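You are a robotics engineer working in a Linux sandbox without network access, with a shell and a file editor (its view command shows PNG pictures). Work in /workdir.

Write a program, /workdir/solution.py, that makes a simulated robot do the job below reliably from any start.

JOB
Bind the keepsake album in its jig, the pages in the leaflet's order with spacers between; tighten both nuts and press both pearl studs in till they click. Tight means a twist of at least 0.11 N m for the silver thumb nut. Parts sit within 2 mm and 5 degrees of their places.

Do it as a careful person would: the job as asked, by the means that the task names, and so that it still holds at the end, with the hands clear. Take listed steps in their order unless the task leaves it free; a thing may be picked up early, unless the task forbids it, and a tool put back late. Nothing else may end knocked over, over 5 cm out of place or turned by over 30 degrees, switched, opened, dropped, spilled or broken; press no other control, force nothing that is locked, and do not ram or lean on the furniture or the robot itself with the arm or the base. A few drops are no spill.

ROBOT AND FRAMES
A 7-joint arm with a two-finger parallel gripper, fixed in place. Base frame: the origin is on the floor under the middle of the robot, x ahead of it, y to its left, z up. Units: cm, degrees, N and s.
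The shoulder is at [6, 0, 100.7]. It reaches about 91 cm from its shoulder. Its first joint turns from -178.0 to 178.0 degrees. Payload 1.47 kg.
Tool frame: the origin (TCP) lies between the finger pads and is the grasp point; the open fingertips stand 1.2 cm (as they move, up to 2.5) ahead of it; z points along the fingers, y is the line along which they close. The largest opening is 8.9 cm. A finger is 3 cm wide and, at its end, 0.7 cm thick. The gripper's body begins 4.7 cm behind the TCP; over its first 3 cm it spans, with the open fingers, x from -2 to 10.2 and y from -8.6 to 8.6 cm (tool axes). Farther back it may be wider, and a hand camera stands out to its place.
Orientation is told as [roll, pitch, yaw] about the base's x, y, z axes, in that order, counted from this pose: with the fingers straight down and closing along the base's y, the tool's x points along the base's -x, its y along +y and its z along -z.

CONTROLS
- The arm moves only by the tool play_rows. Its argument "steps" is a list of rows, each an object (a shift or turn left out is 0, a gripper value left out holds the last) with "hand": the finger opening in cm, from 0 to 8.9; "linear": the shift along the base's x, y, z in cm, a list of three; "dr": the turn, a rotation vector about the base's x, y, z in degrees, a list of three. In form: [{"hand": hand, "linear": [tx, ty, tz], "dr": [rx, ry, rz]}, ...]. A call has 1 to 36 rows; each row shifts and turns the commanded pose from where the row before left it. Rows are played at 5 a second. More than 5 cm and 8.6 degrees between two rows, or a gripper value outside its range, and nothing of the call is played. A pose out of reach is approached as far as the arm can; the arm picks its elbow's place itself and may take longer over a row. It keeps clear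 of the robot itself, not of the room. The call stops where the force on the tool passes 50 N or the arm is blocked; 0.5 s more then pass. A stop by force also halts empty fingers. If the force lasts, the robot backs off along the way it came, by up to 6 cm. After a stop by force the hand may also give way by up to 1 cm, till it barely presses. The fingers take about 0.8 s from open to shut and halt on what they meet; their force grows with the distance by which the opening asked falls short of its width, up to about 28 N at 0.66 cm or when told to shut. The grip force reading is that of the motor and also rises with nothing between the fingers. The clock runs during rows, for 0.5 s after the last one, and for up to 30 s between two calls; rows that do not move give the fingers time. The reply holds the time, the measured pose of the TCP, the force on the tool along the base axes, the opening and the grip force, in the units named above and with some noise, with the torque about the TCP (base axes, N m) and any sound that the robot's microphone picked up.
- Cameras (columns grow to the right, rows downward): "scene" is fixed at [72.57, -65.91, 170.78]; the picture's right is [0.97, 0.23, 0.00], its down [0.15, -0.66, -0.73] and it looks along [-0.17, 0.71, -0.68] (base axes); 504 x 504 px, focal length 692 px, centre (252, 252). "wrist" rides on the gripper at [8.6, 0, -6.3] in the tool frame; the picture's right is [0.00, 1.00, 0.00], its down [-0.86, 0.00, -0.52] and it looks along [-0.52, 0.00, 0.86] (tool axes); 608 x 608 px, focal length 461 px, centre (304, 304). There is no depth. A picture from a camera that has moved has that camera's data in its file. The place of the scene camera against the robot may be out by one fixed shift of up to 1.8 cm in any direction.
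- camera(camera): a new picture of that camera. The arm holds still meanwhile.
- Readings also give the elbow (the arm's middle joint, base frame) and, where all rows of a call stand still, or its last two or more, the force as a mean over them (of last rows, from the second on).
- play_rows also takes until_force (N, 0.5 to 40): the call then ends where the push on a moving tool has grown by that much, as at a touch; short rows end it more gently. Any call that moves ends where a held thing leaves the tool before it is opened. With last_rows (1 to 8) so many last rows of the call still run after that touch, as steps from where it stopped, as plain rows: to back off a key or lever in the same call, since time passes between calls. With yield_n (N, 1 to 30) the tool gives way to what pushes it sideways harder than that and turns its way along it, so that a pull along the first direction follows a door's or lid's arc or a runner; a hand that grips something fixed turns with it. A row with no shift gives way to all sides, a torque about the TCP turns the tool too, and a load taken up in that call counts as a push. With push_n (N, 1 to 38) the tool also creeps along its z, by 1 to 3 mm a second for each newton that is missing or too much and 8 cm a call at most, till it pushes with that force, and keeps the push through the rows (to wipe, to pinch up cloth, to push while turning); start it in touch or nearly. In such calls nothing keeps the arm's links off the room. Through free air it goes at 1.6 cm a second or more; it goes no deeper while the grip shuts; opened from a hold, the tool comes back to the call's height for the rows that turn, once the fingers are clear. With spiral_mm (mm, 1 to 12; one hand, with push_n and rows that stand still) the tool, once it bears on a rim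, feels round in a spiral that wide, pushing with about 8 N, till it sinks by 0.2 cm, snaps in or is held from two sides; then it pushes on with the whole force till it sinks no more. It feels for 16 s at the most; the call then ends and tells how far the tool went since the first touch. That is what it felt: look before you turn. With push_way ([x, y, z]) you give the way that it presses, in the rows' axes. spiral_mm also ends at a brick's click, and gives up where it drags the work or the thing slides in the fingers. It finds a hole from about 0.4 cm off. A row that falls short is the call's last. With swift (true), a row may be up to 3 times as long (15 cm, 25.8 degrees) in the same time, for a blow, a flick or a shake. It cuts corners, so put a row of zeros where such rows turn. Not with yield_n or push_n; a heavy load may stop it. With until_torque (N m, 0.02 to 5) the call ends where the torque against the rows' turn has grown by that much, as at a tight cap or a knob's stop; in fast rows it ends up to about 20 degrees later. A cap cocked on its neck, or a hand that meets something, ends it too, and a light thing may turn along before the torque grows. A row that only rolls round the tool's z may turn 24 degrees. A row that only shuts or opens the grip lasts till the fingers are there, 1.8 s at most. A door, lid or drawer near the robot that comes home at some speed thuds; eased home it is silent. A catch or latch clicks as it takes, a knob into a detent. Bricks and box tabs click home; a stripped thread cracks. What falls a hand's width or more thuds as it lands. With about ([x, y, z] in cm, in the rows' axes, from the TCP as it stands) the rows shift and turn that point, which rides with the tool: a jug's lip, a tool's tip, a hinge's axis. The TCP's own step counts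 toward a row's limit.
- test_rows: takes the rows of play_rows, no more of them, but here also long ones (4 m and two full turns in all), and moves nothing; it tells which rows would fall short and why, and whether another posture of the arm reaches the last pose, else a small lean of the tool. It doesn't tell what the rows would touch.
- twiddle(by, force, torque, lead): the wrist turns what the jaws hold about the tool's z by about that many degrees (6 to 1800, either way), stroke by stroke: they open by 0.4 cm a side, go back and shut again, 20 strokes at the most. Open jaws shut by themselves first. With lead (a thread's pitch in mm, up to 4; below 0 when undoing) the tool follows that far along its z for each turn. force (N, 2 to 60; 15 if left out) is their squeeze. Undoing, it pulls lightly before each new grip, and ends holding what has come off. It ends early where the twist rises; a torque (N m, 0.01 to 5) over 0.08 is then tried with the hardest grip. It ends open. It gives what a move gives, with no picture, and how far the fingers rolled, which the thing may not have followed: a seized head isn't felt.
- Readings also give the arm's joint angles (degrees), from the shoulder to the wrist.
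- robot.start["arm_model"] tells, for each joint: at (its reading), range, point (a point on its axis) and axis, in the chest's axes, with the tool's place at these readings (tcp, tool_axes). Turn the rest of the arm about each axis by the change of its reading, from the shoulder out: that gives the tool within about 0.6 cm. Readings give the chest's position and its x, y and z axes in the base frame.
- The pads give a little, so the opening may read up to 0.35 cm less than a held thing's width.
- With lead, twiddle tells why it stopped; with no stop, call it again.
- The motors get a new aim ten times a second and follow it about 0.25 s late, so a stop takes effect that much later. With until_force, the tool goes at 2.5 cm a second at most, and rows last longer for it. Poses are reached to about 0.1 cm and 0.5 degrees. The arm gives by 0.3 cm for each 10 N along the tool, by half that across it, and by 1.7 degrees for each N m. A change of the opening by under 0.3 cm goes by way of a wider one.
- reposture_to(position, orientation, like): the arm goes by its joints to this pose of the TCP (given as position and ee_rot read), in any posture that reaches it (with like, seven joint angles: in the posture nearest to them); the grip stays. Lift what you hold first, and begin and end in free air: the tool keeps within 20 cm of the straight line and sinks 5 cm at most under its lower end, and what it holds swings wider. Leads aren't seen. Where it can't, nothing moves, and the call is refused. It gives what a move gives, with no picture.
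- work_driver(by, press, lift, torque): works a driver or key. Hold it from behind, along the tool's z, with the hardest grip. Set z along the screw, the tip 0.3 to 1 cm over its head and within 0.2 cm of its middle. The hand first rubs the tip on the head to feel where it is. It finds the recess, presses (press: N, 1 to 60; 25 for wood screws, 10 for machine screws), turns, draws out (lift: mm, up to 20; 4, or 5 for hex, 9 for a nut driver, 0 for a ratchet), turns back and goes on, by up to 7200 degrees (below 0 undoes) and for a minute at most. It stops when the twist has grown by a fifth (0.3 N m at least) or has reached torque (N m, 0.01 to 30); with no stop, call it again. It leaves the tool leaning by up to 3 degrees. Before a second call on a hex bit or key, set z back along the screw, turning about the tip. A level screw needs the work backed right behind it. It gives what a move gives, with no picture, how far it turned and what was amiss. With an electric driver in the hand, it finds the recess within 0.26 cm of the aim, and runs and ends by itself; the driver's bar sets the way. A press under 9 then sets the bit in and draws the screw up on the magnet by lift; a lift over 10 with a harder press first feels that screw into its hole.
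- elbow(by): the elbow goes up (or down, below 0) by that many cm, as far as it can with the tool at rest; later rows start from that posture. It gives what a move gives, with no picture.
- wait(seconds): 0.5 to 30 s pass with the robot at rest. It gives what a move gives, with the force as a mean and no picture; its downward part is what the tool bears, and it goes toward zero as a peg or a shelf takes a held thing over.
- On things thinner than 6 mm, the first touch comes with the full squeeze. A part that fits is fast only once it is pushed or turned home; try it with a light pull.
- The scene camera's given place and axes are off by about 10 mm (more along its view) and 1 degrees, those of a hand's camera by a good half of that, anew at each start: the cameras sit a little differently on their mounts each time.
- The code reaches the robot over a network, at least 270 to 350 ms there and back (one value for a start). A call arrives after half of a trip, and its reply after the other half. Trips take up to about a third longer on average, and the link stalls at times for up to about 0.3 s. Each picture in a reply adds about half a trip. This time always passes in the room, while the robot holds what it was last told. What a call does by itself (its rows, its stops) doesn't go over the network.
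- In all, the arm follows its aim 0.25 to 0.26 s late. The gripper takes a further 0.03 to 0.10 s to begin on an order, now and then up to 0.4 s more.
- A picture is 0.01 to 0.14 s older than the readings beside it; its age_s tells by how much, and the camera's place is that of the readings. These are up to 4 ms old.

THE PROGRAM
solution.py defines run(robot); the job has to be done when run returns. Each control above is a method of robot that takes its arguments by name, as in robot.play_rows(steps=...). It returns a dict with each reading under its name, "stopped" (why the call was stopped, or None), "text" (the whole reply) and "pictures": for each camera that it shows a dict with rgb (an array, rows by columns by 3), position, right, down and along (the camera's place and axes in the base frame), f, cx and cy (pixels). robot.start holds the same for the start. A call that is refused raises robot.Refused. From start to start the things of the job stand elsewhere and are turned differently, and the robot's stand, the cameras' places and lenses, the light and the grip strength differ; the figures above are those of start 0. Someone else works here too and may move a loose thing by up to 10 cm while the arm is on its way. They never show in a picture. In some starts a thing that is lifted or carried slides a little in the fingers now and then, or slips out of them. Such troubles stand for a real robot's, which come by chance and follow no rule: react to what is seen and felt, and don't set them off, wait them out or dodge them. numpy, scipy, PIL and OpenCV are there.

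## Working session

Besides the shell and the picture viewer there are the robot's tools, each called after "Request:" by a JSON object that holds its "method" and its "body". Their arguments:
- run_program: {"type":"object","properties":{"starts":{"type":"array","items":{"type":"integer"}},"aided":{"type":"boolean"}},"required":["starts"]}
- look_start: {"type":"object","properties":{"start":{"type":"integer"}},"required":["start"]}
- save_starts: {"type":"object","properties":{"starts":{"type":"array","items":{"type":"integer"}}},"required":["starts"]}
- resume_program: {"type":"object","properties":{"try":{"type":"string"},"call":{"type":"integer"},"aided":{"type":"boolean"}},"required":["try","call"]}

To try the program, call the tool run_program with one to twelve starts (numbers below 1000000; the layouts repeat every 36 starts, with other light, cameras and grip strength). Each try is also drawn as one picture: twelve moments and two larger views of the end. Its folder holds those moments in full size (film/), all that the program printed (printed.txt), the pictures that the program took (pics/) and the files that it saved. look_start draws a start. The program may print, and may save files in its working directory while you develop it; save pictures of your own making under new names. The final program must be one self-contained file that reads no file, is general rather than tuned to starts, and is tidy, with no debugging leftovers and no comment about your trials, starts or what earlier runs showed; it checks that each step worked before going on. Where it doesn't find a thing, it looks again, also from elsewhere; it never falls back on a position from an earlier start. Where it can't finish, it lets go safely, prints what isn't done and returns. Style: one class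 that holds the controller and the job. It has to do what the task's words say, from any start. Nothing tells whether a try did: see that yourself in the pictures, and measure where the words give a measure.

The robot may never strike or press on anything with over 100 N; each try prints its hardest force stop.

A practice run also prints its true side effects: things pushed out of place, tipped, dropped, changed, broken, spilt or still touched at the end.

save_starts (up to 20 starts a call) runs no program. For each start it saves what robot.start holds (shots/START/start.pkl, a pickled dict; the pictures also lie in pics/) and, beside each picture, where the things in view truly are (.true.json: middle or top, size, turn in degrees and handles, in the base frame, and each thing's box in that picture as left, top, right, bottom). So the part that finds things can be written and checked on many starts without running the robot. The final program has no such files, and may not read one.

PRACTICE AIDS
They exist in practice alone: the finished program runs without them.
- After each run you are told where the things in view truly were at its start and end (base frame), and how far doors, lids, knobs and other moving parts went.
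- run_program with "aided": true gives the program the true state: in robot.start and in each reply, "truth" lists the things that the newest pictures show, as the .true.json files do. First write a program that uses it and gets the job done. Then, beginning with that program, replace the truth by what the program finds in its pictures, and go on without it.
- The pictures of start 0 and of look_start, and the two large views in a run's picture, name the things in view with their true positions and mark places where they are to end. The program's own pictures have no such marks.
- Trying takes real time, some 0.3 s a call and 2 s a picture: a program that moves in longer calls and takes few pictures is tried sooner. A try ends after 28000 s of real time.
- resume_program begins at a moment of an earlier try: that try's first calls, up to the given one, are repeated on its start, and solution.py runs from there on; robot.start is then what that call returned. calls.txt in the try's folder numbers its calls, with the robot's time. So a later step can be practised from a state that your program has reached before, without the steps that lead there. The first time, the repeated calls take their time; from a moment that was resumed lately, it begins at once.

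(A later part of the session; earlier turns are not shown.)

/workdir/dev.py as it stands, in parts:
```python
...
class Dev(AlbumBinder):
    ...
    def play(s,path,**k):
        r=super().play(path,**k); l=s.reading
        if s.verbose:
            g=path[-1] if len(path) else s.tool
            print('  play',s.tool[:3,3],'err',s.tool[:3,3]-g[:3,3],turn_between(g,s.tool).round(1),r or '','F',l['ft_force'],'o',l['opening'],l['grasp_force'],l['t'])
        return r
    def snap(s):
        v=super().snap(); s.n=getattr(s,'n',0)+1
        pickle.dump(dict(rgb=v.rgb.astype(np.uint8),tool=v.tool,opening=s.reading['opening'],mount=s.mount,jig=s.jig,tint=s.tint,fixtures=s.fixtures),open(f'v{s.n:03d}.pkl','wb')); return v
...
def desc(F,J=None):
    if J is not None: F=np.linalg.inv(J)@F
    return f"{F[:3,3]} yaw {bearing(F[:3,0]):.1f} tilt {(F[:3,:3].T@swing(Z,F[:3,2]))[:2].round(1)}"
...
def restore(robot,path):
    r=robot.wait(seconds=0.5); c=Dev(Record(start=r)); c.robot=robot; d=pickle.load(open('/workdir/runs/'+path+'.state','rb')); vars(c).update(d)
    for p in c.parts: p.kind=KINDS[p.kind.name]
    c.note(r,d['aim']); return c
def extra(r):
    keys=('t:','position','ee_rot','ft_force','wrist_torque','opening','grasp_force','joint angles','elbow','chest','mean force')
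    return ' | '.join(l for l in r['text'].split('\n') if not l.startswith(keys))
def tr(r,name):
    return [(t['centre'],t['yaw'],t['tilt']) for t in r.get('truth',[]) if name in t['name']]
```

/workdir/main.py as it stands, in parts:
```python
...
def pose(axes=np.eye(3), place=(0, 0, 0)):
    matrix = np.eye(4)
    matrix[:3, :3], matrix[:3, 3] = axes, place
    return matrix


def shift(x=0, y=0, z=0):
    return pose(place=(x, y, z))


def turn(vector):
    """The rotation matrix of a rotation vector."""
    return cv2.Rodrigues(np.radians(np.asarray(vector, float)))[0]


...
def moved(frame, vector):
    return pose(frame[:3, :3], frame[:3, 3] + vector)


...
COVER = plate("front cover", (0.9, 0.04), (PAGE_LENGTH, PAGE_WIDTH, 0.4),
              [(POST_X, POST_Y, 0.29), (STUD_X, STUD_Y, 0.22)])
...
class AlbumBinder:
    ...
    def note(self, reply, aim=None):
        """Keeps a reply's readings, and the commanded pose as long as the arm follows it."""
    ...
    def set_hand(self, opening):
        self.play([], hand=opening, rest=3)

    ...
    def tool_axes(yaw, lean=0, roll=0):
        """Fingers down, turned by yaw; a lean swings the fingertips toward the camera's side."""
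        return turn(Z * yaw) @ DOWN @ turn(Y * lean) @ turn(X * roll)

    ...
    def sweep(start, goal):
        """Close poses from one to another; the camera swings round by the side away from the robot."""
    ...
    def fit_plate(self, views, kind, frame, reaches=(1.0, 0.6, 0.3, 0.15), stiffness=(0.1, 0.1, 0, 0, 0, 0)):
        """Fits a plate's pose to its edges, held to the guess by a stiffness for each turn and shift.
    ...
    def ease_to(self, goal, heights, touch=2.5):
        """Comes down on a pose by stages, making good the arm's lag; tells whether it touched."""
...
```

Request:
{"method": "resume_program", "body": {"try": "014_start34", "call": 283, "aided": true}}

```text
start 34: the program ran to its end; ended at 684 s after 11 calls; force stops 0; side effects: none; picture: runs/015_start34/film.png
truly, at the start (base frame, cm): spacer strip middle [27.2, 30.5, 75.8], turned -45.0 degrees; pink page middle [74.6, -1.3, 75.9], turned -33.0 degrees; spacer strip middle [30.0, 33.3, 75.8], turned -45.0 degrees; yellow page middle [67.9, 16.7, 75.9], turned -45.0 degrees; spacer strip middle [32.9, 36.1, 75.8], turned -45.0 degrees; green page middle [65.8, -4.5, 75.9], turned -45.0 degrees; spacer strip middle [35.7, 39.0, 75.8], turned -45.0 degrees; blue page middle [58.9, 15.2, 75.8], turned 141.0 degrees; spacer strip middle [38.5, 41.8, 75.8], turned -45.0 degrees; purple page middle [56.2, 5.2, 75.9], turned -45.0 degrees; spacer strip middle [41.4, 44.6, 75.8], turned -45.0 degrees; front cover middle [79.3, 8.9, 75.8], turned -45.0 degrees; silver thumb nut middle [52.6, 33.9, 74.5], turned -107.0 degrees; pearl stud middle [42.2, 55.7, 74.8], turned 35.0 degrees; page rest middle [66.8, 6.1, 74.8], turned -45.0 degrees; back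 cover middle [48.8, 28.7, 77.2], turned -45.0 degrees
truly, at the end (base frame, cm): pink page middle [48.7, 28.8, 75.7], turned -46.0 degrees; yellow page middle [48.8, 28.7, 76.3], turned -46.0 degrees; green page middle [48.7, 28.7, 77.0], turned -46.0 degrees; blue page middle [48.8, 28.7, 77.6], turned -46.0 degrees; purple page middle [48.8, 28.7, 78.2], turned -46.0 degrees; spacer strip middle [50.2, 30.0, 78.3], turned -46.0 degrees; front cover middle [48.8, 28.8, 78.7], turned -46.0 degrees; silver thumb nut middle [47.6, 32.6, 79.5], turned -80.0 degrees; pearl stud middle [21.7, 44.8, 74.8], turned -30.0 degrees; silver thumb nut middle [52.6, 33.9, 74.5], turned -107.0 degrees; back cover middle [48.8, 28.7, 77.2], turned -46.0 degrees; album leaflet middle [65.0, 40.7, 87.3], turned -45.0 degrees; spacer rest middle [32.1, 39.7, 74.8], turned -45.0 degrees; page rest middle [66.8, 6.1, 74.8], turned -45.0 degrees
0 575.0 [47.5, 32.52, 81.87] [-0.2, -0.1, 135.6] 2.63 [-0.1, 0.4, 0.0] [-0.01, -0.01, -0.01] fingers rolled: 360.0 | strokes: 3 None
[([47.6, 32.5, 79.8], -79.0, 0), ([52.6, 33.9, 74.5], -107.0, 0)]
1 602.8 [47.6, 32.52, 81.75] [-0.3, 0.6, 135.4] 2.63 [-0.8, -1.3, -0.3] [-0.02, -0.03, 0.02] fingers rolled: 360.0 | strokes: 3 None
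[([47.5, 32.6, 79.7], -79.0, 0), ([52.6, 33.9, 74.5], -107.0, 0)]
2 630.0 [47.54, 32.64, 81.7] [0.2, 0.6, 135.5] 2.63 [0.5, 0.9, 0.3] [0.02, 0.01, 0.0] fingers rolled: 360.0 | strokes: 3 None
[([47.6, 32.6, 79.6], -80.0, 0), ([52.6, 33.9, 74.5], -107.0, 0)]
3 657.4 [47.58, 32.67, 81.68] [0.4, 0.7, 135.5] 2.63 [0.2, 0.4, 0.1] [0.01, 0.0, 0.0] fingers rolled: 360.0 | strokes: 3 None
[([47.6, 32.6, 79.6], -80.0, 0), ([52.6, 33.9, 74.5], -107.0, 0)]
4 683.8 [47.67, 32.65, 81.59] [0.7, 0.7, 135.7] 2.63 [0.0, -0.4, 0.2] [-0.02, 0.01, 0.01] fingers rolled: 360.0 | strokes: 3 None
[([47.6, 32.6, 79.5], -80.0, 0), ([52.6, 33.9, 74.5], -107.0, 0)]
dict_keys(['stopped', 'text', 't', 'position', 'ee_rot', 'ft_force', 'mean force', 'wrist_torque', 'opening', 'grasp_force', 'joint angles', 'elbow', 'chest position', 'chest axes', 'fingers rolled', 'strokes', 'truth', 'pictures'])
```

```bash
cd /workdir; tail -2 runs/015_start34/calls.txt; cat > solution.py <<'E'
import sys; sys.path.insert(0,'/workdir')
from dev import *
def run(robot):
    c=restore(robot,'014_start34/nut'); J=c.jig; c.n=200; print(c.reading['joint angles'])
    for i in range(3):
        r=c.note(robot.twiddle(by=1800,force=15,torque=0.14,lead=0.8)); print(i,r['t'],r['position'],r['ee_rot'],r['opening'],r['ft_force'],r['wrist_torque'],extra(r),r['stopped'],r['joint angles'])
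        p=robot.camera(camera='wrist'); print(tr(p,'nut'),tr(p,'front'))
    print(r.keys())
E
```

```text
293 683.8 s twiddle
294 684.2 s camera
```

Request:
{"method": "resume_program", "body": {"try": "015_start34", "call": 293, "aided": true}}

```text
start 34: the program ran to its end; ended at 754 s after 7 calls; force stops 0; side effects: none; picture: runs/016_start34/film.png
truly, at the start (base frame, cm): spacer strip middle [27.2, 30.5, 75.8], turned -45.0 degrees; pink page middle [74.6, -1.3, 75.9], turned -33.0 degrees; spacer strip middle [30.0, 33.3, 75.8], turned -45.0 degrees; yellow page middle [67.9, 16.7, 75.9], turned -45.0 degrees; spacer strip middle [32.9, 36.1, 75.8], turned -45.0 degrees; green page middle [65.8, -4.5, 75.9], turned -45.0 degrees; spacer strip middle [35.7, 39.0, 75.8], turned -45.0 degrees; blue page middle [58.9, 15.2, 75.8], turned 141.0 degrees; spacer strip middle [38.5, 41.8, 75.8], turned -45.0 degrees; purple page middle [56.2, 5.2, 75.9], turned -45.0 degrees; spacer strip middle [41.4, 44.6, 75.8], turned -45.0 degrees; front cover middle [79.3, 8.9, 75.8], turned -45.0 degrees; silver thumb nut middle [52.6, 33.9, 74.5], turned -107.0 degrees; pearl stud middle [42.2, 55.7, 74.8], turned 35.0 degrees; page rest middle [66.8, 6.1, 74.8], turned -45.0 degrees; back cover middle [48.8, 28.7, 77.2], turned -45.0 degrees
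truly, at the end (base frame, cm): spacer strip middle [50.2, 30.0, 75.2], turned -45.0 degrees; pink page middle [48.8, 28.7, 75.7], turned -45.0 degrees; spacer strip middle [50.2, 30.0, 75.8], turned -45.0 degrees; yellow page middle [48.9, 28.7, 76.3], turned -45.0 degrees; spacer strip middle [50.2, 30.0, 76.4], turned -45.0 degrees; green page middle [48.8, 28.7, 77.0], turned -45.0 degrees; spacer strip middle [50.1, 30.0, 77.0], turned -45.0 degrees; blue page middle [48.8, 28.7, 77.6], turned -45.0 degrees; spacer strip middle [50.1, 30.0, 77.6], turned -45.0 degrees; purple page middle [48.8, 28.7, 78.2], turned -45.0 degrees; spacer strip middle [50.2, 30.0, 78.2], turned -45.0 degrees; front cover middle [48.8, 28.8, 78.7], turned -45.0 degrees; silver thumb nut middle [47.6, 32.6, 79.4], turned -172.0 degrees; pearl stud middle [21.7, 44.8, 74.8], turned -30.0 degrees; silver thumb nut middle [52.6, 33.9, 74.5], turned -107.0 degrees; back cover middle [48.9, 28.7, 77.2], turned -45.0 degrees
[162.1, -44.7, -115.1, 110.3, -47.8, 58.3, 114.0]
0 721.2 [47.61, 32.62, 81.48] [0.0, -0.2, 100.5] 2.64 [-0.1, 0.4, 0.0] [-0.01, -0.01, -0.01] fingers rolled: 394.0 | strokes: 4 | stopped: the twist at the wrist rose to the torque asked for the twist at the wrist rose to the torque asked for [164.7, -40.8, -119.4, 111.3, -43.9, 54.9, 146.5]
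[([47.6, 32.6, 79.4], -150.0, 0), ([52.6, 33.9, 74.5], -107.0, 0)] [([48.8, 28.8, 78.7], -45.0, 3)]
1 741.1 [47.66, 32.62, 81.47] [-0.2, 0.1, -93.7] 2.64 [0.1, -0.2, -0.2] [-0.01, 0.01, -0.01] fingers rolled: 2.0 | strokes: 2 | stopped: the twist at the wrist rose to the torque asked for the twist at the wrist rose to the torque asked for [155.7, -61.2, -101.4, 108.8, -64.7, 71.3, -8.9]
[([47.7, 32.6, 79.4], -164.0, 0), ([52.6, 33.9, 74.5], -107.0, 0)] [([48.8, 28.8, 78.7], -45.0, 3)]
2 753.0 [47.65, 32.62, 81.46] [-0.4, 0.1, -100.9] 2.64 [0.0, 0.7, 0.7] [-0.03, 0.02, 0.04] fingers rolled: 2.0 | strokes: 2 | stopped: the twist at the wrist rose to the torque asked for the twist at the wrist rose to the torque asked for [156.0, -60.2, -102.1, 108.8, -63.7, 70.5, -2.2]
[([47.6, 32.6, 79.4], -172.0, 0), ([52.6, 33.9, 74.5], -107.0, 0)] [([48.8, 28.8, 78.7], -45.0, 3)]
dict_keys(['stopped', 'text', 't', 'position', 'ee_rot', 'ft_force', 'mean force', 'wrist_torque', 'opening', 'grasp_force', 'joint angles', 'elbow', 'chest position', 'chest axes', 'fingers rolled', 'strokes', 'truth', 'pictures'])
```

```bash
cd /workdir; tail -7 runs/016_start34/calls.txt; cat > solution.py <<'E'
import sys; sys.path.insert(0,'/workdir')
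from dev import *
def run(robot):
    c=restore(robot,'014_start34/nut'); J=c.jig; c.n=200; T=c.tool
    def cover():
        c.play([moved(T,5*Z)],hand=4,step=1.5,rest=2); v=c.snap(); F,q=c.fit_plate([v],COVER,J@shift(0,0,4.9)); print('cover',desc(F,J),q); c.play([moved(T,1*Z)],hand=2.7); c.ease_to(T,(0,))
    cover()
    c.set_hand(0)
    for i in range(22):
        c.play([c.aim@pose(turn(Z*4))],rest=3); r=c.reading
        print(round(r['ee_rot'][2],1),r['wrist_torque'][2],r['ft_force'][2],extra(r).split('|',1)[-1][:80] if 'sound' in r['text'] or 'crack' in r['text'] else '',tr(robot.camera(camera='wrist'),'nut')[0] if i%3==0 else '')
    c.set_hand(2.7); T=c.tool; cover()
E
```

```text
294 684.8 s wait
295 721.2 s twiddle
296 721.6 s camera
297 741.1 s twiddle
298 741.5 s camera
299 753.0 s twiddle
300 753.4 s camera
```

Request:
{"method": "resume_program", "body": {"try": "016_start34", "call": 295, "aided": true}}

```text
start 34: the program ran to its end; ended at 773 s after 41 calls; force stops 0; side effects: none; picture: runs/017_start34/film.png
truly, at the start (base frame, cm): spacer strip middle [27.2, 30.5, 75.8], turned -45.0 degrees; pink page middle [74.6, -1.3, 75.9], turned -33.0 degrees; spacer strip middle [30.0, 33.3, 75.8], turned -45.0 degrees; yellow page middle [67.9, 16.7, 75.9], turned -45.0 degrees; spacer strip middle [32.9, 36.1, 75.8], turned -45.0 degrees; green page middle [65.8, -4.5, 75.9], turned -45.0 degrees; spacer strip middle [35.7, 39.0, 75.8], turned -45.0 degrees; blue page middle [58.9, 15.2, 75.8], turned 141.0 degrees; spacer strip middle [38.5, 41.8, 75.8], turned -45.0 degrees; purple page middle [56.2, 5.2, 75.9], turned -45.0 degrees; spacer strip middle [41.4, 44.6, 75.8], turned -45.0 degrees; front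 cover middle [79.3, 8.9, 75.8], turned -45.0 degrees; silver thumb nut middle [52.6, 33.9, 74.5], turned -107.0 degrees; pearl stud middle [42.2, 55.7, 74.8], turned 35.0 degrees; page rest middle [66.8, 6.1, 74.8], turned -45.0 degrees; back cover middle [48.8, 28.7, 77.2], turned -45.0 degrees
truly, at the end (base frame, cm): pink page middle [48.8, 28.7, 75.7], turned -45.0 degrees; yellow page middle [48.8, 28.7, 76.3], turned -45.0 degrees; green page middle [48.8, 28.7, 77.0], turned -45.0 degrees; blue page middle [48.8, 28.7, 77.6], turned -45.0 degrees; purple page middle [48.8, 28.7, 78.2], turned -45.0 degrees; front cover middle [48.8, 28.8, 78.7], turned -45.0 degrees; silver thumb nut middle [47.6, 32.6, 79.4], turned 170.0 degrees; silver thumb nut middle [52.6, 33.9, 74.5], turned -107.0 degrees; pearl stud middle [42.2, 55.7, 74.8], turned 35.0 degrees; back cover middle [48.8, 28.7, 77.2], turned -45.0 degrees; album leaflet middle [65.0, 40.7, 87.3], turned -45.0 degrees; spacer rest middle [32.1, 39.7, 74.8], turned -45.0 degrees; page rest middle [66.8, 6.1, 74.8], turned -45.0 degrees
cover [-0.07  0.16  4.98] yaw -0.3 tilt [-3.  -0.4] 0.8539325842696629
   ease 0 [ 0.01 -0.08 -0.02] [0. 0. 0.] [0.5, 0.1, 0.2] 
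96.9 0.05 0.2  ([47.6, 32.6, 79.4], -154.0, 0)
92.9 0.05 -0.5  
88.7 0.07 0.3  
84.8 0.03 0.1  ([47.6, 32.6, 79.4], -165.0, 0)
80.9 0.06 -0.1  
76.7 0.09 0.2  
72.8 0.09 -0.2  ([47.7, 32.6, 79.4], -176.0, 0)
68.8 0.08 0.0  
64.9 0.13 0.5  
63.0 0.12 0.7  ([47.6, 32.6, 79.4], 175.0, 0)
62.2 0.11 0.0  
61.5 0.17 0.9  
60.8 0.15 0.2  ([47.6, 32.4, 79.7], 173.0, 2)
60.0 0.15 0.9  
59.3 0.11 2.4  
58.6 0.13 1.1  ([47.6, 32.3, 79.9], 172.0, 3)
57.7 0.1 1.4  
57.0 0.09 1.9  
56.2 0.13 2.6  ([47.6, 32.1, 80.2], 171.0, 5)
55.6 0.1 3.5  
54.9 0.06 3.5  
53.9 0.12 4.8  ([47.6, 31.9, 80.5], 170.0, 7)
cover [-0.04  0.14  4.9 ] yaw -0.5 tilt [-3.3 -0.4] 0.8020833333333334
   ease 0 [ 0.04  0.06 -0.1 ] [ 0.02 -0.14 -0.  ] [0.3, -0.2, 0.7]
```

```bash
cd /workdir; cat > solution.py <<'E'
import sys; sys.path.insert(0,'/workdir')
from dev import *
def run(robot):
    c=restore(robot,'014_start34/nut'); J=c.jig; c.n=200; T=c.tool
    T=pose(c.tool_axes(-135-90),T[:3,3]); c.play(c.sweep(c.aim,T),rest=2); print(c.reading['joint angles'])
    T=pose(c.tool_axes(-100),T[:3,3]); c.play(c.sweep(c.aim,T),rest=2); print(c.reading['joint angles'],extra(c.reading))
    def cover():
        T=c.tool; c.play([moved(T,5*Z)],hand=4,step=1.5,rest=2); v=c.snap(); F,q=c.fit_plate([v],COVER,J@shift(0,0,4.9)); print('cover',desc(F,J),q); c.play([moved(T,1*Z)],hand=2.7); c.play([T],step=0.3)
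    for tq in (0.06,0.09,0.11,0.14,0.17,0.2,0.24,0.28,0.33,0.4):
        c.set_hand(0); y=c.reading['ee_rot'][2]
        r=c.note(robot.play_rows(steps=[dict(dr=[0,0,-1.0])]*24,until_torque=tq))
        print(tq,round(y-r['ee_rot'][2],1),r['wrist_torque'][2],r['ft_force'],extra(r)[50:150],tr(robot.camera(camera='wrist'),'nut')[0],r['joint angles'][6])
        c.set_hand(2.6)
        if tq in (0.17,0.28,0.4): cover()
E
```

```text
(no output)
```

Request:
{"method": "resume_program", "body": {"try": "016_start34", "call": 295, "aided": true}}

```text
start 34: the program ran to its end; ended at 840 s after 55 calls; force stops 0; side effects: none; picture: runs/018_start34/film.png
truly, at the start (base frame, cm): spacer strip middle [27.2, 30.5, 75.8], turned -45.0 degrees; pink page middle [74.6, -1.3, 75.9], turned -33.0 degrees; spacer strip middle [30.0, 33.3, 75.8], turned -45.0 degrees; yellow page middle [67.9, 16.7, 75.9], turned -45.0 degrees; spacer strip middle [32.9, 36.1, 75.8], turned -45.0 degrees; green page middle [65.8, -4.5, 75.9], turned -45.0 degrees; spacer strip middle [35.7, 39.0, 75.8], turned -45.0 degrees; blue page middle [58.9, 15.2, 75.8], turned 141.0 degrees; spacer strip middle [38.5, 41.8, 75.8], turned -45.0 degrees; purple page middle [56.2, 5.2, 75.9], turned -45.0 degrees; spacer strip middle [41.4, 44.6, 75.8], turned -45.0 degrees; front cover middle [79.3, 8.9, 75.8], turned -45.0 degrees; silver thumb nut middle [52.6, 33.9, 74.5], turned -107.0 degrees; pearl stud middle [42.2, 55.7, 74.8], turned 35.0 degrees; page rest middle [66.8, 6.1, 74.8], turned -45.0 degrees; back cover middle [48.8, 28.7, 77.2], turned -45.0 degrees
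truly, at the end (base frame, cm): pink page middle [48.7, 28.7, 75.7], turned -46.0 degrees; yellow page middle [48.8, 28.7, 76.3], turned -46.0 degrees; green page middle [48.7, 28.7, 77.0], turned -46.0 degrees; blue page middle [48.7, 28.7, 77.6], turned -46.0 degrees; purple page middle [48.7, 28.8, 78.2], turned -46.0 degrees; spacer strip middle [50.1, 30.0, 78.2], turned -46.0 degrees; front cover middle [48.7, 28.8, 78.7], turned -46.0 degrees; silver thumb nut middle [47.6, 32.6, 79.4], turned 142.0 degrees; pearl stud middle [21.7, 44.8, 74.8], turned -30.0 degrees; silver thumb nut middle [52.6, 33.9, 74.5], turned -107.0 degrees; back cover middle [48.8, 28.7, 77.2], turned -46.0 degrees; spacer rest middle [32.1, 39.7, 74.8], turned -45.0 degrees; album leaflet middle [65.0, 40.7, 87.3], turned -45.0 degrees; page rest middle [66.8, 6.1, 74.8], turned -45.0 degrees
[161.8, -45.5, -114.3, 110.5, -49.6, 58.9, 115.2]
[155.8, -60.5, -101.6, 109.2, -64.6, 71.0, -2.6] joints allow a turn about the tool's z of: [190.0, -170.0]
0.06 1.0 0.01 [0.0, -0.7, 0.2]  -170.0] | stopped in row 3: the torque grew by the amount asked; the commanded pose is now the meas ([47.6, 32.6, 79.4], -150.0, 0) -1.7
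0.09 14.9 -0.01 [-0.3, 1.2, 0.5]  -190.0] | stopped in row 17: the torque grew by the amount asked; the commanded pose is now the mea ([47.6, 32.6, 79.4], -152.0, 0) 12.5
0.11 0.9 -0.02 [-0.1, 0.8, -0.5]  -190.0] | stopped in row 3: the torque grew by the amount asked; the commanded pose is now the meas ([47.6, 32.6, 79.4], -152.0, 0) 13.3
0.14 2.5 -0.03 [0.1, -0.3, -0.8]  -190.0] | stopped in row 4: the torque grew by the amount asked; the commanded pose is now the meas ([47.6, 32.6, 79.4], -154.0, 0) 15.6
0.17 14.6 0.01 [0.0, -0.9, 0.1]  -210.0] | stopped in row 17: the torque grew by the amount asked; the commanded pose is now the mea ([47.6, 32.6, 79.4], -168.0, 0) 29.5
cover [-0.04  0.13  4.94] yaw -0.7 tilt [-2.5 -0.2] 0.8837209302325582
0.2 23.6 0.18 [2.1, 0.8, 0.1]  -230.0] ([47.6, 32.6, 79.4], 170.0, 0) 51.6
0.24 21.0 0.03 [-0.7, -0.2, -0.5]  -250.0] | stopped in row 23: the torque grew by the amount asked; the commanded pose is now the mea ([47.6, 32.6, 79.4], 150.0, 0) 71.6
0.28 -336.0 -0.01 [-0.1, 0.2, 0.2] -280.0] ([47.6, 32.6, 79.4], 147.0, 0) 93.8
cover [-0.14  0.09  4.92] yaw -1.1 tilt [-2.6 -0. ] 0.8478260869565217
0.33 23.8 0.17 [1.8, 2.1, 0.4] -300.0] ([47.6, 32.6, 79.4], 143.0, 0) 115.5
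0.4 23.7 -0.01 [-0.1, 0.9, 0.6] -320.0] ([47.6, 32.6, 79.4], 142.0, 0) 137.5
cover [-0.12  0.11  4.95] yaw -1.1 tilt [-3.4 -0.4] 0.8977272727272727
```

```bash
cd /workdir && ls && cat build.sh && wc -l src/*.py && cat src/00_head.py src/01_const.py
```

```text
__pycache__
base.py
build.sh
cal.py
col.py
dev.py
fing.py
j1.py
last.sh
main.py
mont.py
pics
runs
shots
solution.py
src
start0
t1.py
t2.py
t3.py
tab.py
truth.py
v
#!/bin/bash
cd /workdir; cat src/*.py > main.py
  101 src/00_head.py
   58 src/01_const.py
   84 src/10_arm.py
   74 src/15_room.py
   72 src/20_cam.py
   78 src/30_cal.py
  158 src/35_plates.py
  125 src/45_pick.py
   52 src/50_job.py
  802 total
"""Binds the keepsake album: spacers and pages onto the posts, the cover, two nuts, two studs.

Lengths are in cm and angles in degrees. Poses are 4 x 4 matrices in the base frame. The frame of
a flat part lies in the middle of its upper face, with x along it and y toward its post holes.
The frame of a nut or a stud lies in the middle of its cylinder, with z up through its top.
"""
from itertools import product
from types import SimpleNamespace as Record

import cv2
import numpy as np
from scipy.ndimage import gaussian_filter1d
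from scipy.optimize import least_squares, linear_sum_assignment
from scipy.spatial.transform import Rotation

X, Y, Z = np.eye(3)
CUBE = np.array(list(product((-1.0, 1.0), repeat=3)))


def pose(axes=np.eye(3), place=(0, 0, 0)):
    matrix = np.eye(4)
    matrix[:3, :3], matrix[:3, 3] = axes, place
    return matrix


def shift(x=0, y=0, z=0):
    return pose(place=(x, y, z))


def turn(vector):
    """The rotation matrix of a rotation vector."""
    return cv2.Rodrigues(np.radians(np.asarray(vector, float)))[0]


def turn_between(axes, goal):
    return Rotation.from_matrix(goal[:3, :3] @ axes[:3, :3].T).as_rotvec(degrees=True)


def nudge(frame, step):
    """The frame after a turn (step[:3]) and a shift (step[3:]) in its own axes."""
    return frame @ pose(turn(step[:3]), step[3:6])


def carry(frame, points):
    return np.asarray(points, float) @ frame[:3, :3].T + frame[:3, 3]


def local(frame, points):
    return (np.asarray(points, float) - frame[:3, 3]) @ frame[:3, :3]


def moved(frame, vector):
    return pose(frame[:3, :3], frame[:3, 3] + vector)


def length(vector):
    return np.linalg.norm(vector, axis=-1)


def unit(vector):
    return vector / np.maximum(length(vector), 1e-9)[..., None]


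def bearing(vector):
    return np.degrees(np.arctan2(vector[..., 1], vector[..., 0]))


def angle(one, other):
    return np.degrees(np.arccos(np.clip(np.sum(unit(one) * unit(other), -1), -1, 1)))


def swing(start, goal):
    """The shortest rotation vector that takes one direction to another."""
    return unit(np.cross(start, goal)) * angle(start, goal)


def lattice(*axes):
    return np.array(list(product(*axes)), float)


def box(frame, *spans):
    """A box, as a pose whose axes are its half edges. A single number spans both ways."""
    spans = np.array([span if np.ndim(span) else (-span, span) for span in spans], float)
    return frame @ pose(np.diag(np.ptp(spans, axis=1) / 2), spans.mean(1))


def corners(solid):
    return carry(solid, CUBE)


def gap(ones, others):
    """The least gap between two lists of boxes, by their separating axes; below 0 they overlap."""
    one, other = (np.swapaxes(np.array(boxes)[:, :3], 1, 2) for boxes in (ones, others))
    one, other = np.broadcast_arrays(one[:, None], other[None])
    edges = np.concatenate([one[..., :3, :], other[..., :3, :]], -2)
    crossed = np.cross(one[..., :3, None, :], other[..., None, :3, :]).reshape(*one.shape[:2], 9, 3)
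    axes = unit(np.concatenate([edges, crossed + (0, 0, 1e-7)], -2))
    apart = abs(axes @ (one - other)[..., 3, :, None])[..., 0]
    return (apart - abs(axes @ np.swapaxes(edges, -1, -2)).sum(-1)).max(-1).min()


# The robot.
DOWN = np.diag([-1.0, 1.0, -1.0])
SHOULDER = np.array([6.0, 0.0, 100.7])
UPPER_ARM, FOREARM, WRIST_OFFSET, HAND_LENGTH = 29.77, 35.12, 7.6, 24.7
FOREARM_SKEW = 12.75
CAMERA_MOUNT = pose(np.array([[0, 1, 0], [-0.856, 0, -0.517], [-0.517, 0, 0.856]]).T,
                    (8.64, 0, -6.35))
WIDE_OPEN, FINGER_HALF_WIDTH = 8.9, 1.48
USUAL_TABLE_HEIGHT = 75.0

# The kit. Colours are log R/G and log B/G.
PAGE_LENGTH, PAGE_WIDTH, ORNAMENT = 11.0, 5.2, 0.4
POST_X, POST_Y, POST_TOP, BACK_COVER_TOP = 3.6, 1.9, 5.7, 1.0
STUD_X, STUD_Y = 3.9, -0.9
BUTTON_X, BUTTON_Y, BUTTON_RADIUS, BUTTON_EYE = 3.5, -0.7, 1.05, 0.26
TABLE_COLOUR, BROWN, WHITE = (0.05, -0.15), (0.48, -0.39), (0.03, -0.05)
PAGE_COLOURS = {"pink": (0.32, 0.03), "yellow": (0.14, -0.87), "green": (-0.35, -0.47),
                "blue": (-0.36, 0.26), "purple": (0.28, 0.37)}
FACE_GRID = lattice(np.linspace(-0.45, 0.45, 15), np.linspace(-0.4, 0.4, 9), (0,))


def plate(name, colour, size, holes=(), relief=0.0, rails=()):
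    """A flat kind of thing; its holes come in mirrored pairs, each as x, y and radius.

    Its outline has points on the upper edges, the way out of the plate at each, and the number of
    the side that each lies on; the holes are side 4.
    """
    half, rows = np.array(size) / 2, []
    holes = [(side * x, y, radius) for x, y, radius in holes for side in (-1, 1)]
    for side, (along, out) in enumerate(((X, Y), (X, -Y), (Y, X), (Y, -X))):
        rows += [(*(share * along * (half - 0.35) + out * half), *out, side)
                 for share in np.linspace(-1, 1, 24 if side < 2 else 12)]
    for (x, y, radius), yaw in product(holes, range(0, 360, 30)):
        rows.append((*((x, y, 0) + radius * turn(Z * yaw)[0]), *-turn(Z * yaw)[0], 4))
    rows = np.array(rows)
    return Record(name=name, flat=True, colour=np.array(colour), size=2 * half, width=size[1],
                  spans=(half[0], half[1], (-size[2], relief)), rails=rails, holes=holes,
                  outline=rows[:, :3], outward=rows[:, 3:6], sides=rows[:, 6].astype(int))


PAGES = [plate(name + " page", colour, (PAGE_LENGTH, PAGE_WIDTH, 0.2), [(POST_X, POST_Y, 0.29)], ORNAMENT)
         for name, colour in PAGE_COLOURS.items()]
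COVER = plate("front cover", (0.9, 0.04), (PAGE_LENGTH, PAGE_WIDTH, 0.4),
              [(POST_X, POST_Y, 0.29), (STUD_X, STUD_Y, 0.22)])
SPACER = plate("spacer", WHITE, (PAGE_LENGTH, 1.4, 0.4), [(POST_X, 0, 0.29)])
PAGE_REST = plate("page rest", BROWN, (25.0, 23.6, 0.8), rails=(-11.2, -2.35, 2.35, 11.2))
SPACER_REST = plate("spacer rest", BROWN, (17.8, 23.6, 0.8), rails=(0.8, 5.2))
LEAFLET = plate("leaflet", WHITE, (42.0, 29.7, 0.0))
LEAFLET_SLOPE, LEAFLET_FOOT = 59.5, 1.0

# Where to look for parts, as x and y from the jig and the camera's distance.
SURVEY = ((-22, -4, 38), (-26, 14, 34), (0, -3, 34), (28, -3, 40), (42, 6, 40))


class Unfinished(Exception):
    """A step of the job cannot be done."""
```

```bash
cd /workdir && cat src/10_arm.py src/15_room.py src/20_cam.py
```

```text
class AlbumBinder:
    """The controller of the arm and its hand camera, and the job that they do."""

    def __init__(self, robot):
        self.robot = robot
        self.reading = self.tool = self.aim = None
        self.note(robot.start)
        self.mount = CAMERA_MOUNT
        self.tint = np.zeros(3, np.float32)
        self.jig = None
        self.table = USUAL_TABLE_HEIGHT
        self.fixtures = {}
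        self.parts = []
        self.held = None

    # ---------------------------------------------------------------- the arm

    def note(self, reply, aim=None):
        """Keeps a reply's readings, and the commanded pose as long as the arm follows it."""
        self.reading = reply
        axes = Rotation.from_euler("xyz", reply["ee_rot"], degrees=True).as_matrix()
        self.tool = pose(axes @ DOWN, reply["position"])
        follows = (aim is not None and not reply["stopped"]
                   and length(aim[:3, 3] - self.tool[:3, 3]) < 0.5
                   and length(turn_between(aim, self.tool)) < 1.2)
        self.aim = aim if follows else self.tool
        return reply

    def play(self, path, hand=None, step=4.0, rest=1, **options):
        """Goes through the poses in straight lines and returns why it stopped, if it did."""
        rows, last = [], self.aim
        for goal in path:
            way, rotation = goal[:3, 3] - last[:3, 3], turn_between(last, goal)
            count = int(max(1, np.ceil(length(way) / step), np.ceil(length(rotation) / 8.4)))
            rows += [({"linear": list(way / count), "dr": list(rotation / count)},
                      pose(turn(rotation * k / count) @ last[:3, :3], last[:3, 3] + way * k / count))
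                     for k in range(1, count + 1)]
            last = goal
        rows += [({}, last) for _ in range(rest)]
        if hand is not None:
            rows[0][0]["hand"] = float(hand)
        for first in range(0, len(rows), 36):
            steps, aims = zip(*rows[first:first + 36])
            if self.note(self.robot.play_rows(steps=list(steps), **options), aims[-1])["stopped"]:
                break
        return self.reading["stopped"]

    def set_hand(self, opening):
        self.play([], hand=opening, rest=3)

    def corrected(self, goal):
        """The pose to command so that the arm's present lag puts the tool at the goal."""
        return pose(turn(turn_between(self.tool, self.aim)) @ goal[:3, :3],
                    goal[:3, 3] + self.aim[:3, 3] - self.tool[:3, 3])

    @staticmethod
    def posture(tool):
        """The arm with its elbow up at this pose: spare reach, wrist point, joints 5 to 7."""
        along = tool[:3, 2]
        heel = tool[:3, 3] - HAND_LENGTH * along
        forearm = unit(heel - SHOULDER)
        for _ in range(4):
            back = -unit(forearm - (forearm @ along) * along)
            wrist = heel + WRIST_OFFSET * back
            span = length(wrist - SHOULDER)
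            cosine = (span ** 2 + FOREARM ** 2 - UPPER_ARM ** 2) / (2 * span * FOREARM)
            dip = np.degrees(np.arccos(min(cosine, 1))) + FOREARM_SKEW
            line = unit(wrist - SHOULDER)
            forearm = turn(unit(np.cross(Z, line)) * dip) @ line
        roll = bearing(tool[:3, :3].T @ -back)
        twist = angle(np.cross(along, forearm), np.cross(forearm, Z))
        return Record(spare=UPPER_ARM + FOREARM - span, wrist=wrist, forearm=forearm,
                      twist=twist, bend=angle(forearm, along), roll=-roll)

    def reaches(self, tool, spare=0.6):
        arm = self.posture(tool)
        return arm.spare > spare and arm.twist < 100 and 14 < arm.bend < 150 and abs(arm.roll) < 160

    @staticmethod
    def tool_axes(yaw, lean=0, roll=0):
        """Fingers down, turned by yaw; a lean swings the fingertips toward the camera's side."""
        return turn(Z * yaw) @ DOWN @ turn(Y * lean) @ turn(X * roll)

    # ---------------------------------------------------------------- keeping clear of things

    @staticmethod
    def fingertip(opening):
        """How far the fingertips stand ahead of the TCP."""
        return np.sqrt(5.5 ** 2 - (opening / 2 - 0.85) ** 2) - 2.98

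    def finger_boxes(self, tool, opening, spare=0.0):
        tip, inner = self.fingertip(opening) + spare, opening / 2 - spare
        return [box(tool, FINGER_HALF_WIDTH + spare, (side * inner, side * (inner + thick + 2 * spare)), span)
                for thick, span in ((0.7, (tip - 1.7, tip)), (1.5, (tip - 4, tip - 1.7)), (3, (-4.7, tip - 4)))
                for side in (-1, 1)]

    def hand_boxes(self, tool, opening):
        """The fingers, knuckles, body, its side box, the camera, the wrist and the forearm."""
        arm = self.posture(tool)
        forearm = pose(turn(swing(Z, arm.forearm)), arm.wrist)
        return self.finger_boxes(tool, opening) + [
            box(tool, 2, max(5.3, opening / 2 + 4.2), (-9, -4.7)), box(tool, 3.8, 5.3, (-15, -7.7)),
            box(tool, (-6, -3.5), 2, (-14, -9)), box(tool, (2, 11.5), 2, (-11, -4.7)),
            box(tool, 4.5, (-5.7, 4.5), (-30, -15)), box(forearm, 4.5, 4.5, (-25, 4.5))]

    def obstacles(self, skip=None):
        solids = [solid for group in self.fixtures.values() for solid in group]
        return solids + [box(part.frame, *part.kind.spans) for part in self.parts
                         if part is not skip and part is not self.held and part.frame is not None]

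    def clearance(self, tool, opening, obstacles):
        """The least gap between the obstacles and the hand with what it holds."""
        load = [box(tool @ self.held.grip, *self.held.kind.spans)] if self.held else []
        return gap(self.hand_boxes(tool, opening) + load, obstacles)

    @staticmethod
    def sweep(start, goal):
        """Close poses from one to another; the camera swings round by the side away from the robot."""
        def numbers(tool):
            tilt, azimuth = swing(-Z, tool[:3, 2]), bearing(tool[:3, 3] - SHOULDER)
            return np.r_[tool[:3, 3], tilt, azimuth - (azimuth - bearing(turn(-tilt) @ -tool[:3, 0])) % 360]

        first, last = numbers(start), numbers(goal)
        change = last - first
        count = int(max(length(change[:3]) / 3, (length(change[3:6]) + abs(change[6])) / 8)) + 1
        return [pose(turn(step[3:6]) @ turn(Z * step[6]) @ DOWN, step[:3])
                for step in np.linspace(first, last, count + 1)[1:]]

    def route(self, goal, opening):
        """A clear way to the pose: straight, or else raised and drawn in toward the robot."""
        def withdrawn(tool, height, inward):
            toward = unit((SHOULDER - tool[:3, 3]) * (1, 1, 0))
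            return moved(tool, inward * toward + max(0, self.table + height - tool[2, 3]) * Z)

        obstacles = self.obstacles()
        margin = min(1.5, *(self.clearance(end, opening, obstacles) - 0.1 for end in (self.aim, goal)))
        ways = [[withdrawn(self.aim, height, first), withdrawn(goal, height, last)]
                for height, first, last in product((0, 8, 12, 17, 25), (0, 3, 9, 18), (0, 3, 9, 18))]
        paths = []
        for way in ways:
            stops = [self.aim, *way, goal]
            paths.append([tool for leg in zip(stops, stops[1:]) for tool in self.sweep(*leg)])
        for path in sorted(paths, key=len):
            middle = path[len(path) // 2::-1] + path[len(path) // 2 + 1:]
            if all(self.clearance(tool, opening, obstacles) > margin and self.posture(tool).spare > 0.1
                   for tool in middle):
                return path
        return None

    def travel(self, goal, opening=None):
        """Goes to the pose by a clear way, and tells whether it got there."""
        widest = max(opening or 0, self.reading["opening"])
        path = self.route(goal, widest)
        if path is None or self.play(path, hand=opening, rest=2):
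            return False
        return length(goal[:3, 3] - self.tool[:3, 3]) < 1 and length(turn_between(goal, self.tool)) < 3

    # ---------------------------------------------------------------- pictures

    def view_of(self, picture, camera=None):
        """A picture with its camera's pose and its colours as log R/G, log B/G and log G."""
        if camera is None:
            axes = np.array([picture[key] for key in ("right", "down", "along")]).T
            camera = pose(axes, picture["position"])
        rgb = np.asarray(picture["rgb"], np.float32)
        red, green, blue = cv2.split(np.log(cv2.GaussianBlur(rgb, (0, 0), 0.7) + 4))
        return Record(rgb=rgb, colour=np.dstack([red - green, blue - green, green]) - self.tint,
                      camera=camera, focal=picture["f"], tool=self.tool,
                      centre=np.array([picture["cx"], picture["cy"]]) - 0.5,
                      clear=np.ones(rgb.shape[:2], np.float32))

    def snap(self):
        return self.hand_view(self.robot.camera(camera="wrist")["pictures"]["wrist"])

    def hand_view(self, picture):
        view = self.view_of(picture, self.tool @ self.mount)
        for solid in self.finger_boxes(self.tool, self.reading["opening"], 0.08):
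            self.blank(view, view.clear, solid)
        return view

    def blank(self, view, image, solid):
        """Clears the part of an image that a box covers."""
        pixels = np.clip(self.project(view, corners(solid)), -1e5, 1e5)
        cv2.fillConvexPoly(image, cv2.convexHull(pixels.round().astype(np.int32)), 0)

    @staticmethod
    def project(view, points):
        seen = local(view.camera, points)
        return view.focal * seen[..., :2] / np.maximum(seen[..., 2:], 0.1) + view.centre

    @staticmethod
    def flatten(view, image, frame, half, scale):
        """The image as it lies on the frame's xy plane; columns run along x and rows along y."""
        lens = np.array([[view.focal, 0, view.centre[0]], [0, view.focal, view.centre[1]], [0, 0, 1]])
        grid = np.array([[1 / scale, 0, -half[0]], [0, 1 / scale, -half[1]], [0, 0, 1]])
        warp = lens @ (np.linalg.inv(view.camera) @ frame)[:3, [0, 1, 3]] @ grid
        size = (round(2 * half[0] * scale) + 1, round(2 * half[1] * scale) + 1)
        return cv2.warpPerspective(image, warp, size, flags=cv2.INTER_LINEAR | cv2.WARP_INVERSE_MAP)

    def looking(self, target, distance, axes, pixel=(0, -40)):
        """The tool pose with these axes that shows the target that far from the picture's middle."""
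        ray = axes @ self.mount[:3, :3] @ unit(np.array([*pixel, 460.0]))
        return pose(axes, target - distance * ray - axes @ self.mount[:3, 3])

    def match(self, view, image, frame, half, shape, reach, yaws, scale=3):
        """Correlates a shape with an image on a plane; returns the peaks as (score, pose).

        shape(x, y) gives the expected value and the weight of each point within reach of it.
        """
        flat = self.flatten(view, image, frame, half, scale)
        size = int(reach * scale)
        y, x = np.mgrid[-size:size + 1, -size:size + 1] / scale
        best, best_yaw = np.zeros_like(flat), np.zeros_like(flat)
        for yaw in yaws:
            cos, sin = np.cos(np.radians(yaw)), np.sin(np.radians(yaw))
            value, weight = (a.astype(np.float32) for a in shape(cos * x + sin * y, cos * y - sin * x))
            value, weight = cv2.GaussianBlur(value, (0, 0), 0.7), weight / weight.sum()
            value -= (value * weight).sum()
            mean, square, joint = (cv2.filter2D(a, -1, b, borderType=cv2.BORDER_CONSTANT) for a, b in
                                   ((flat, weight), (flat * flat, weight), (flat, value * weight)))
            score = joint / np.sqrt((square - mean ** 2 + 0.02) * (value ** 2 * weight).sum())
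            best_yaw[score > best] = yaw
            best = np.maximum(best, score)
        peaks = np.argwhere((best == cv2.dilate(best, np.ones((2 * scale + 1,) * 2))) & (best > 0.3))
        found = [(best[row, column], nudge(frame, (0, 0, best_yaw[row, column],
                                                   column / scale - half[0], row / scale - half[1], 0)))
                 for row, column in peaks]
        return sorted(found, key=lambda peak: -peak[0])
```

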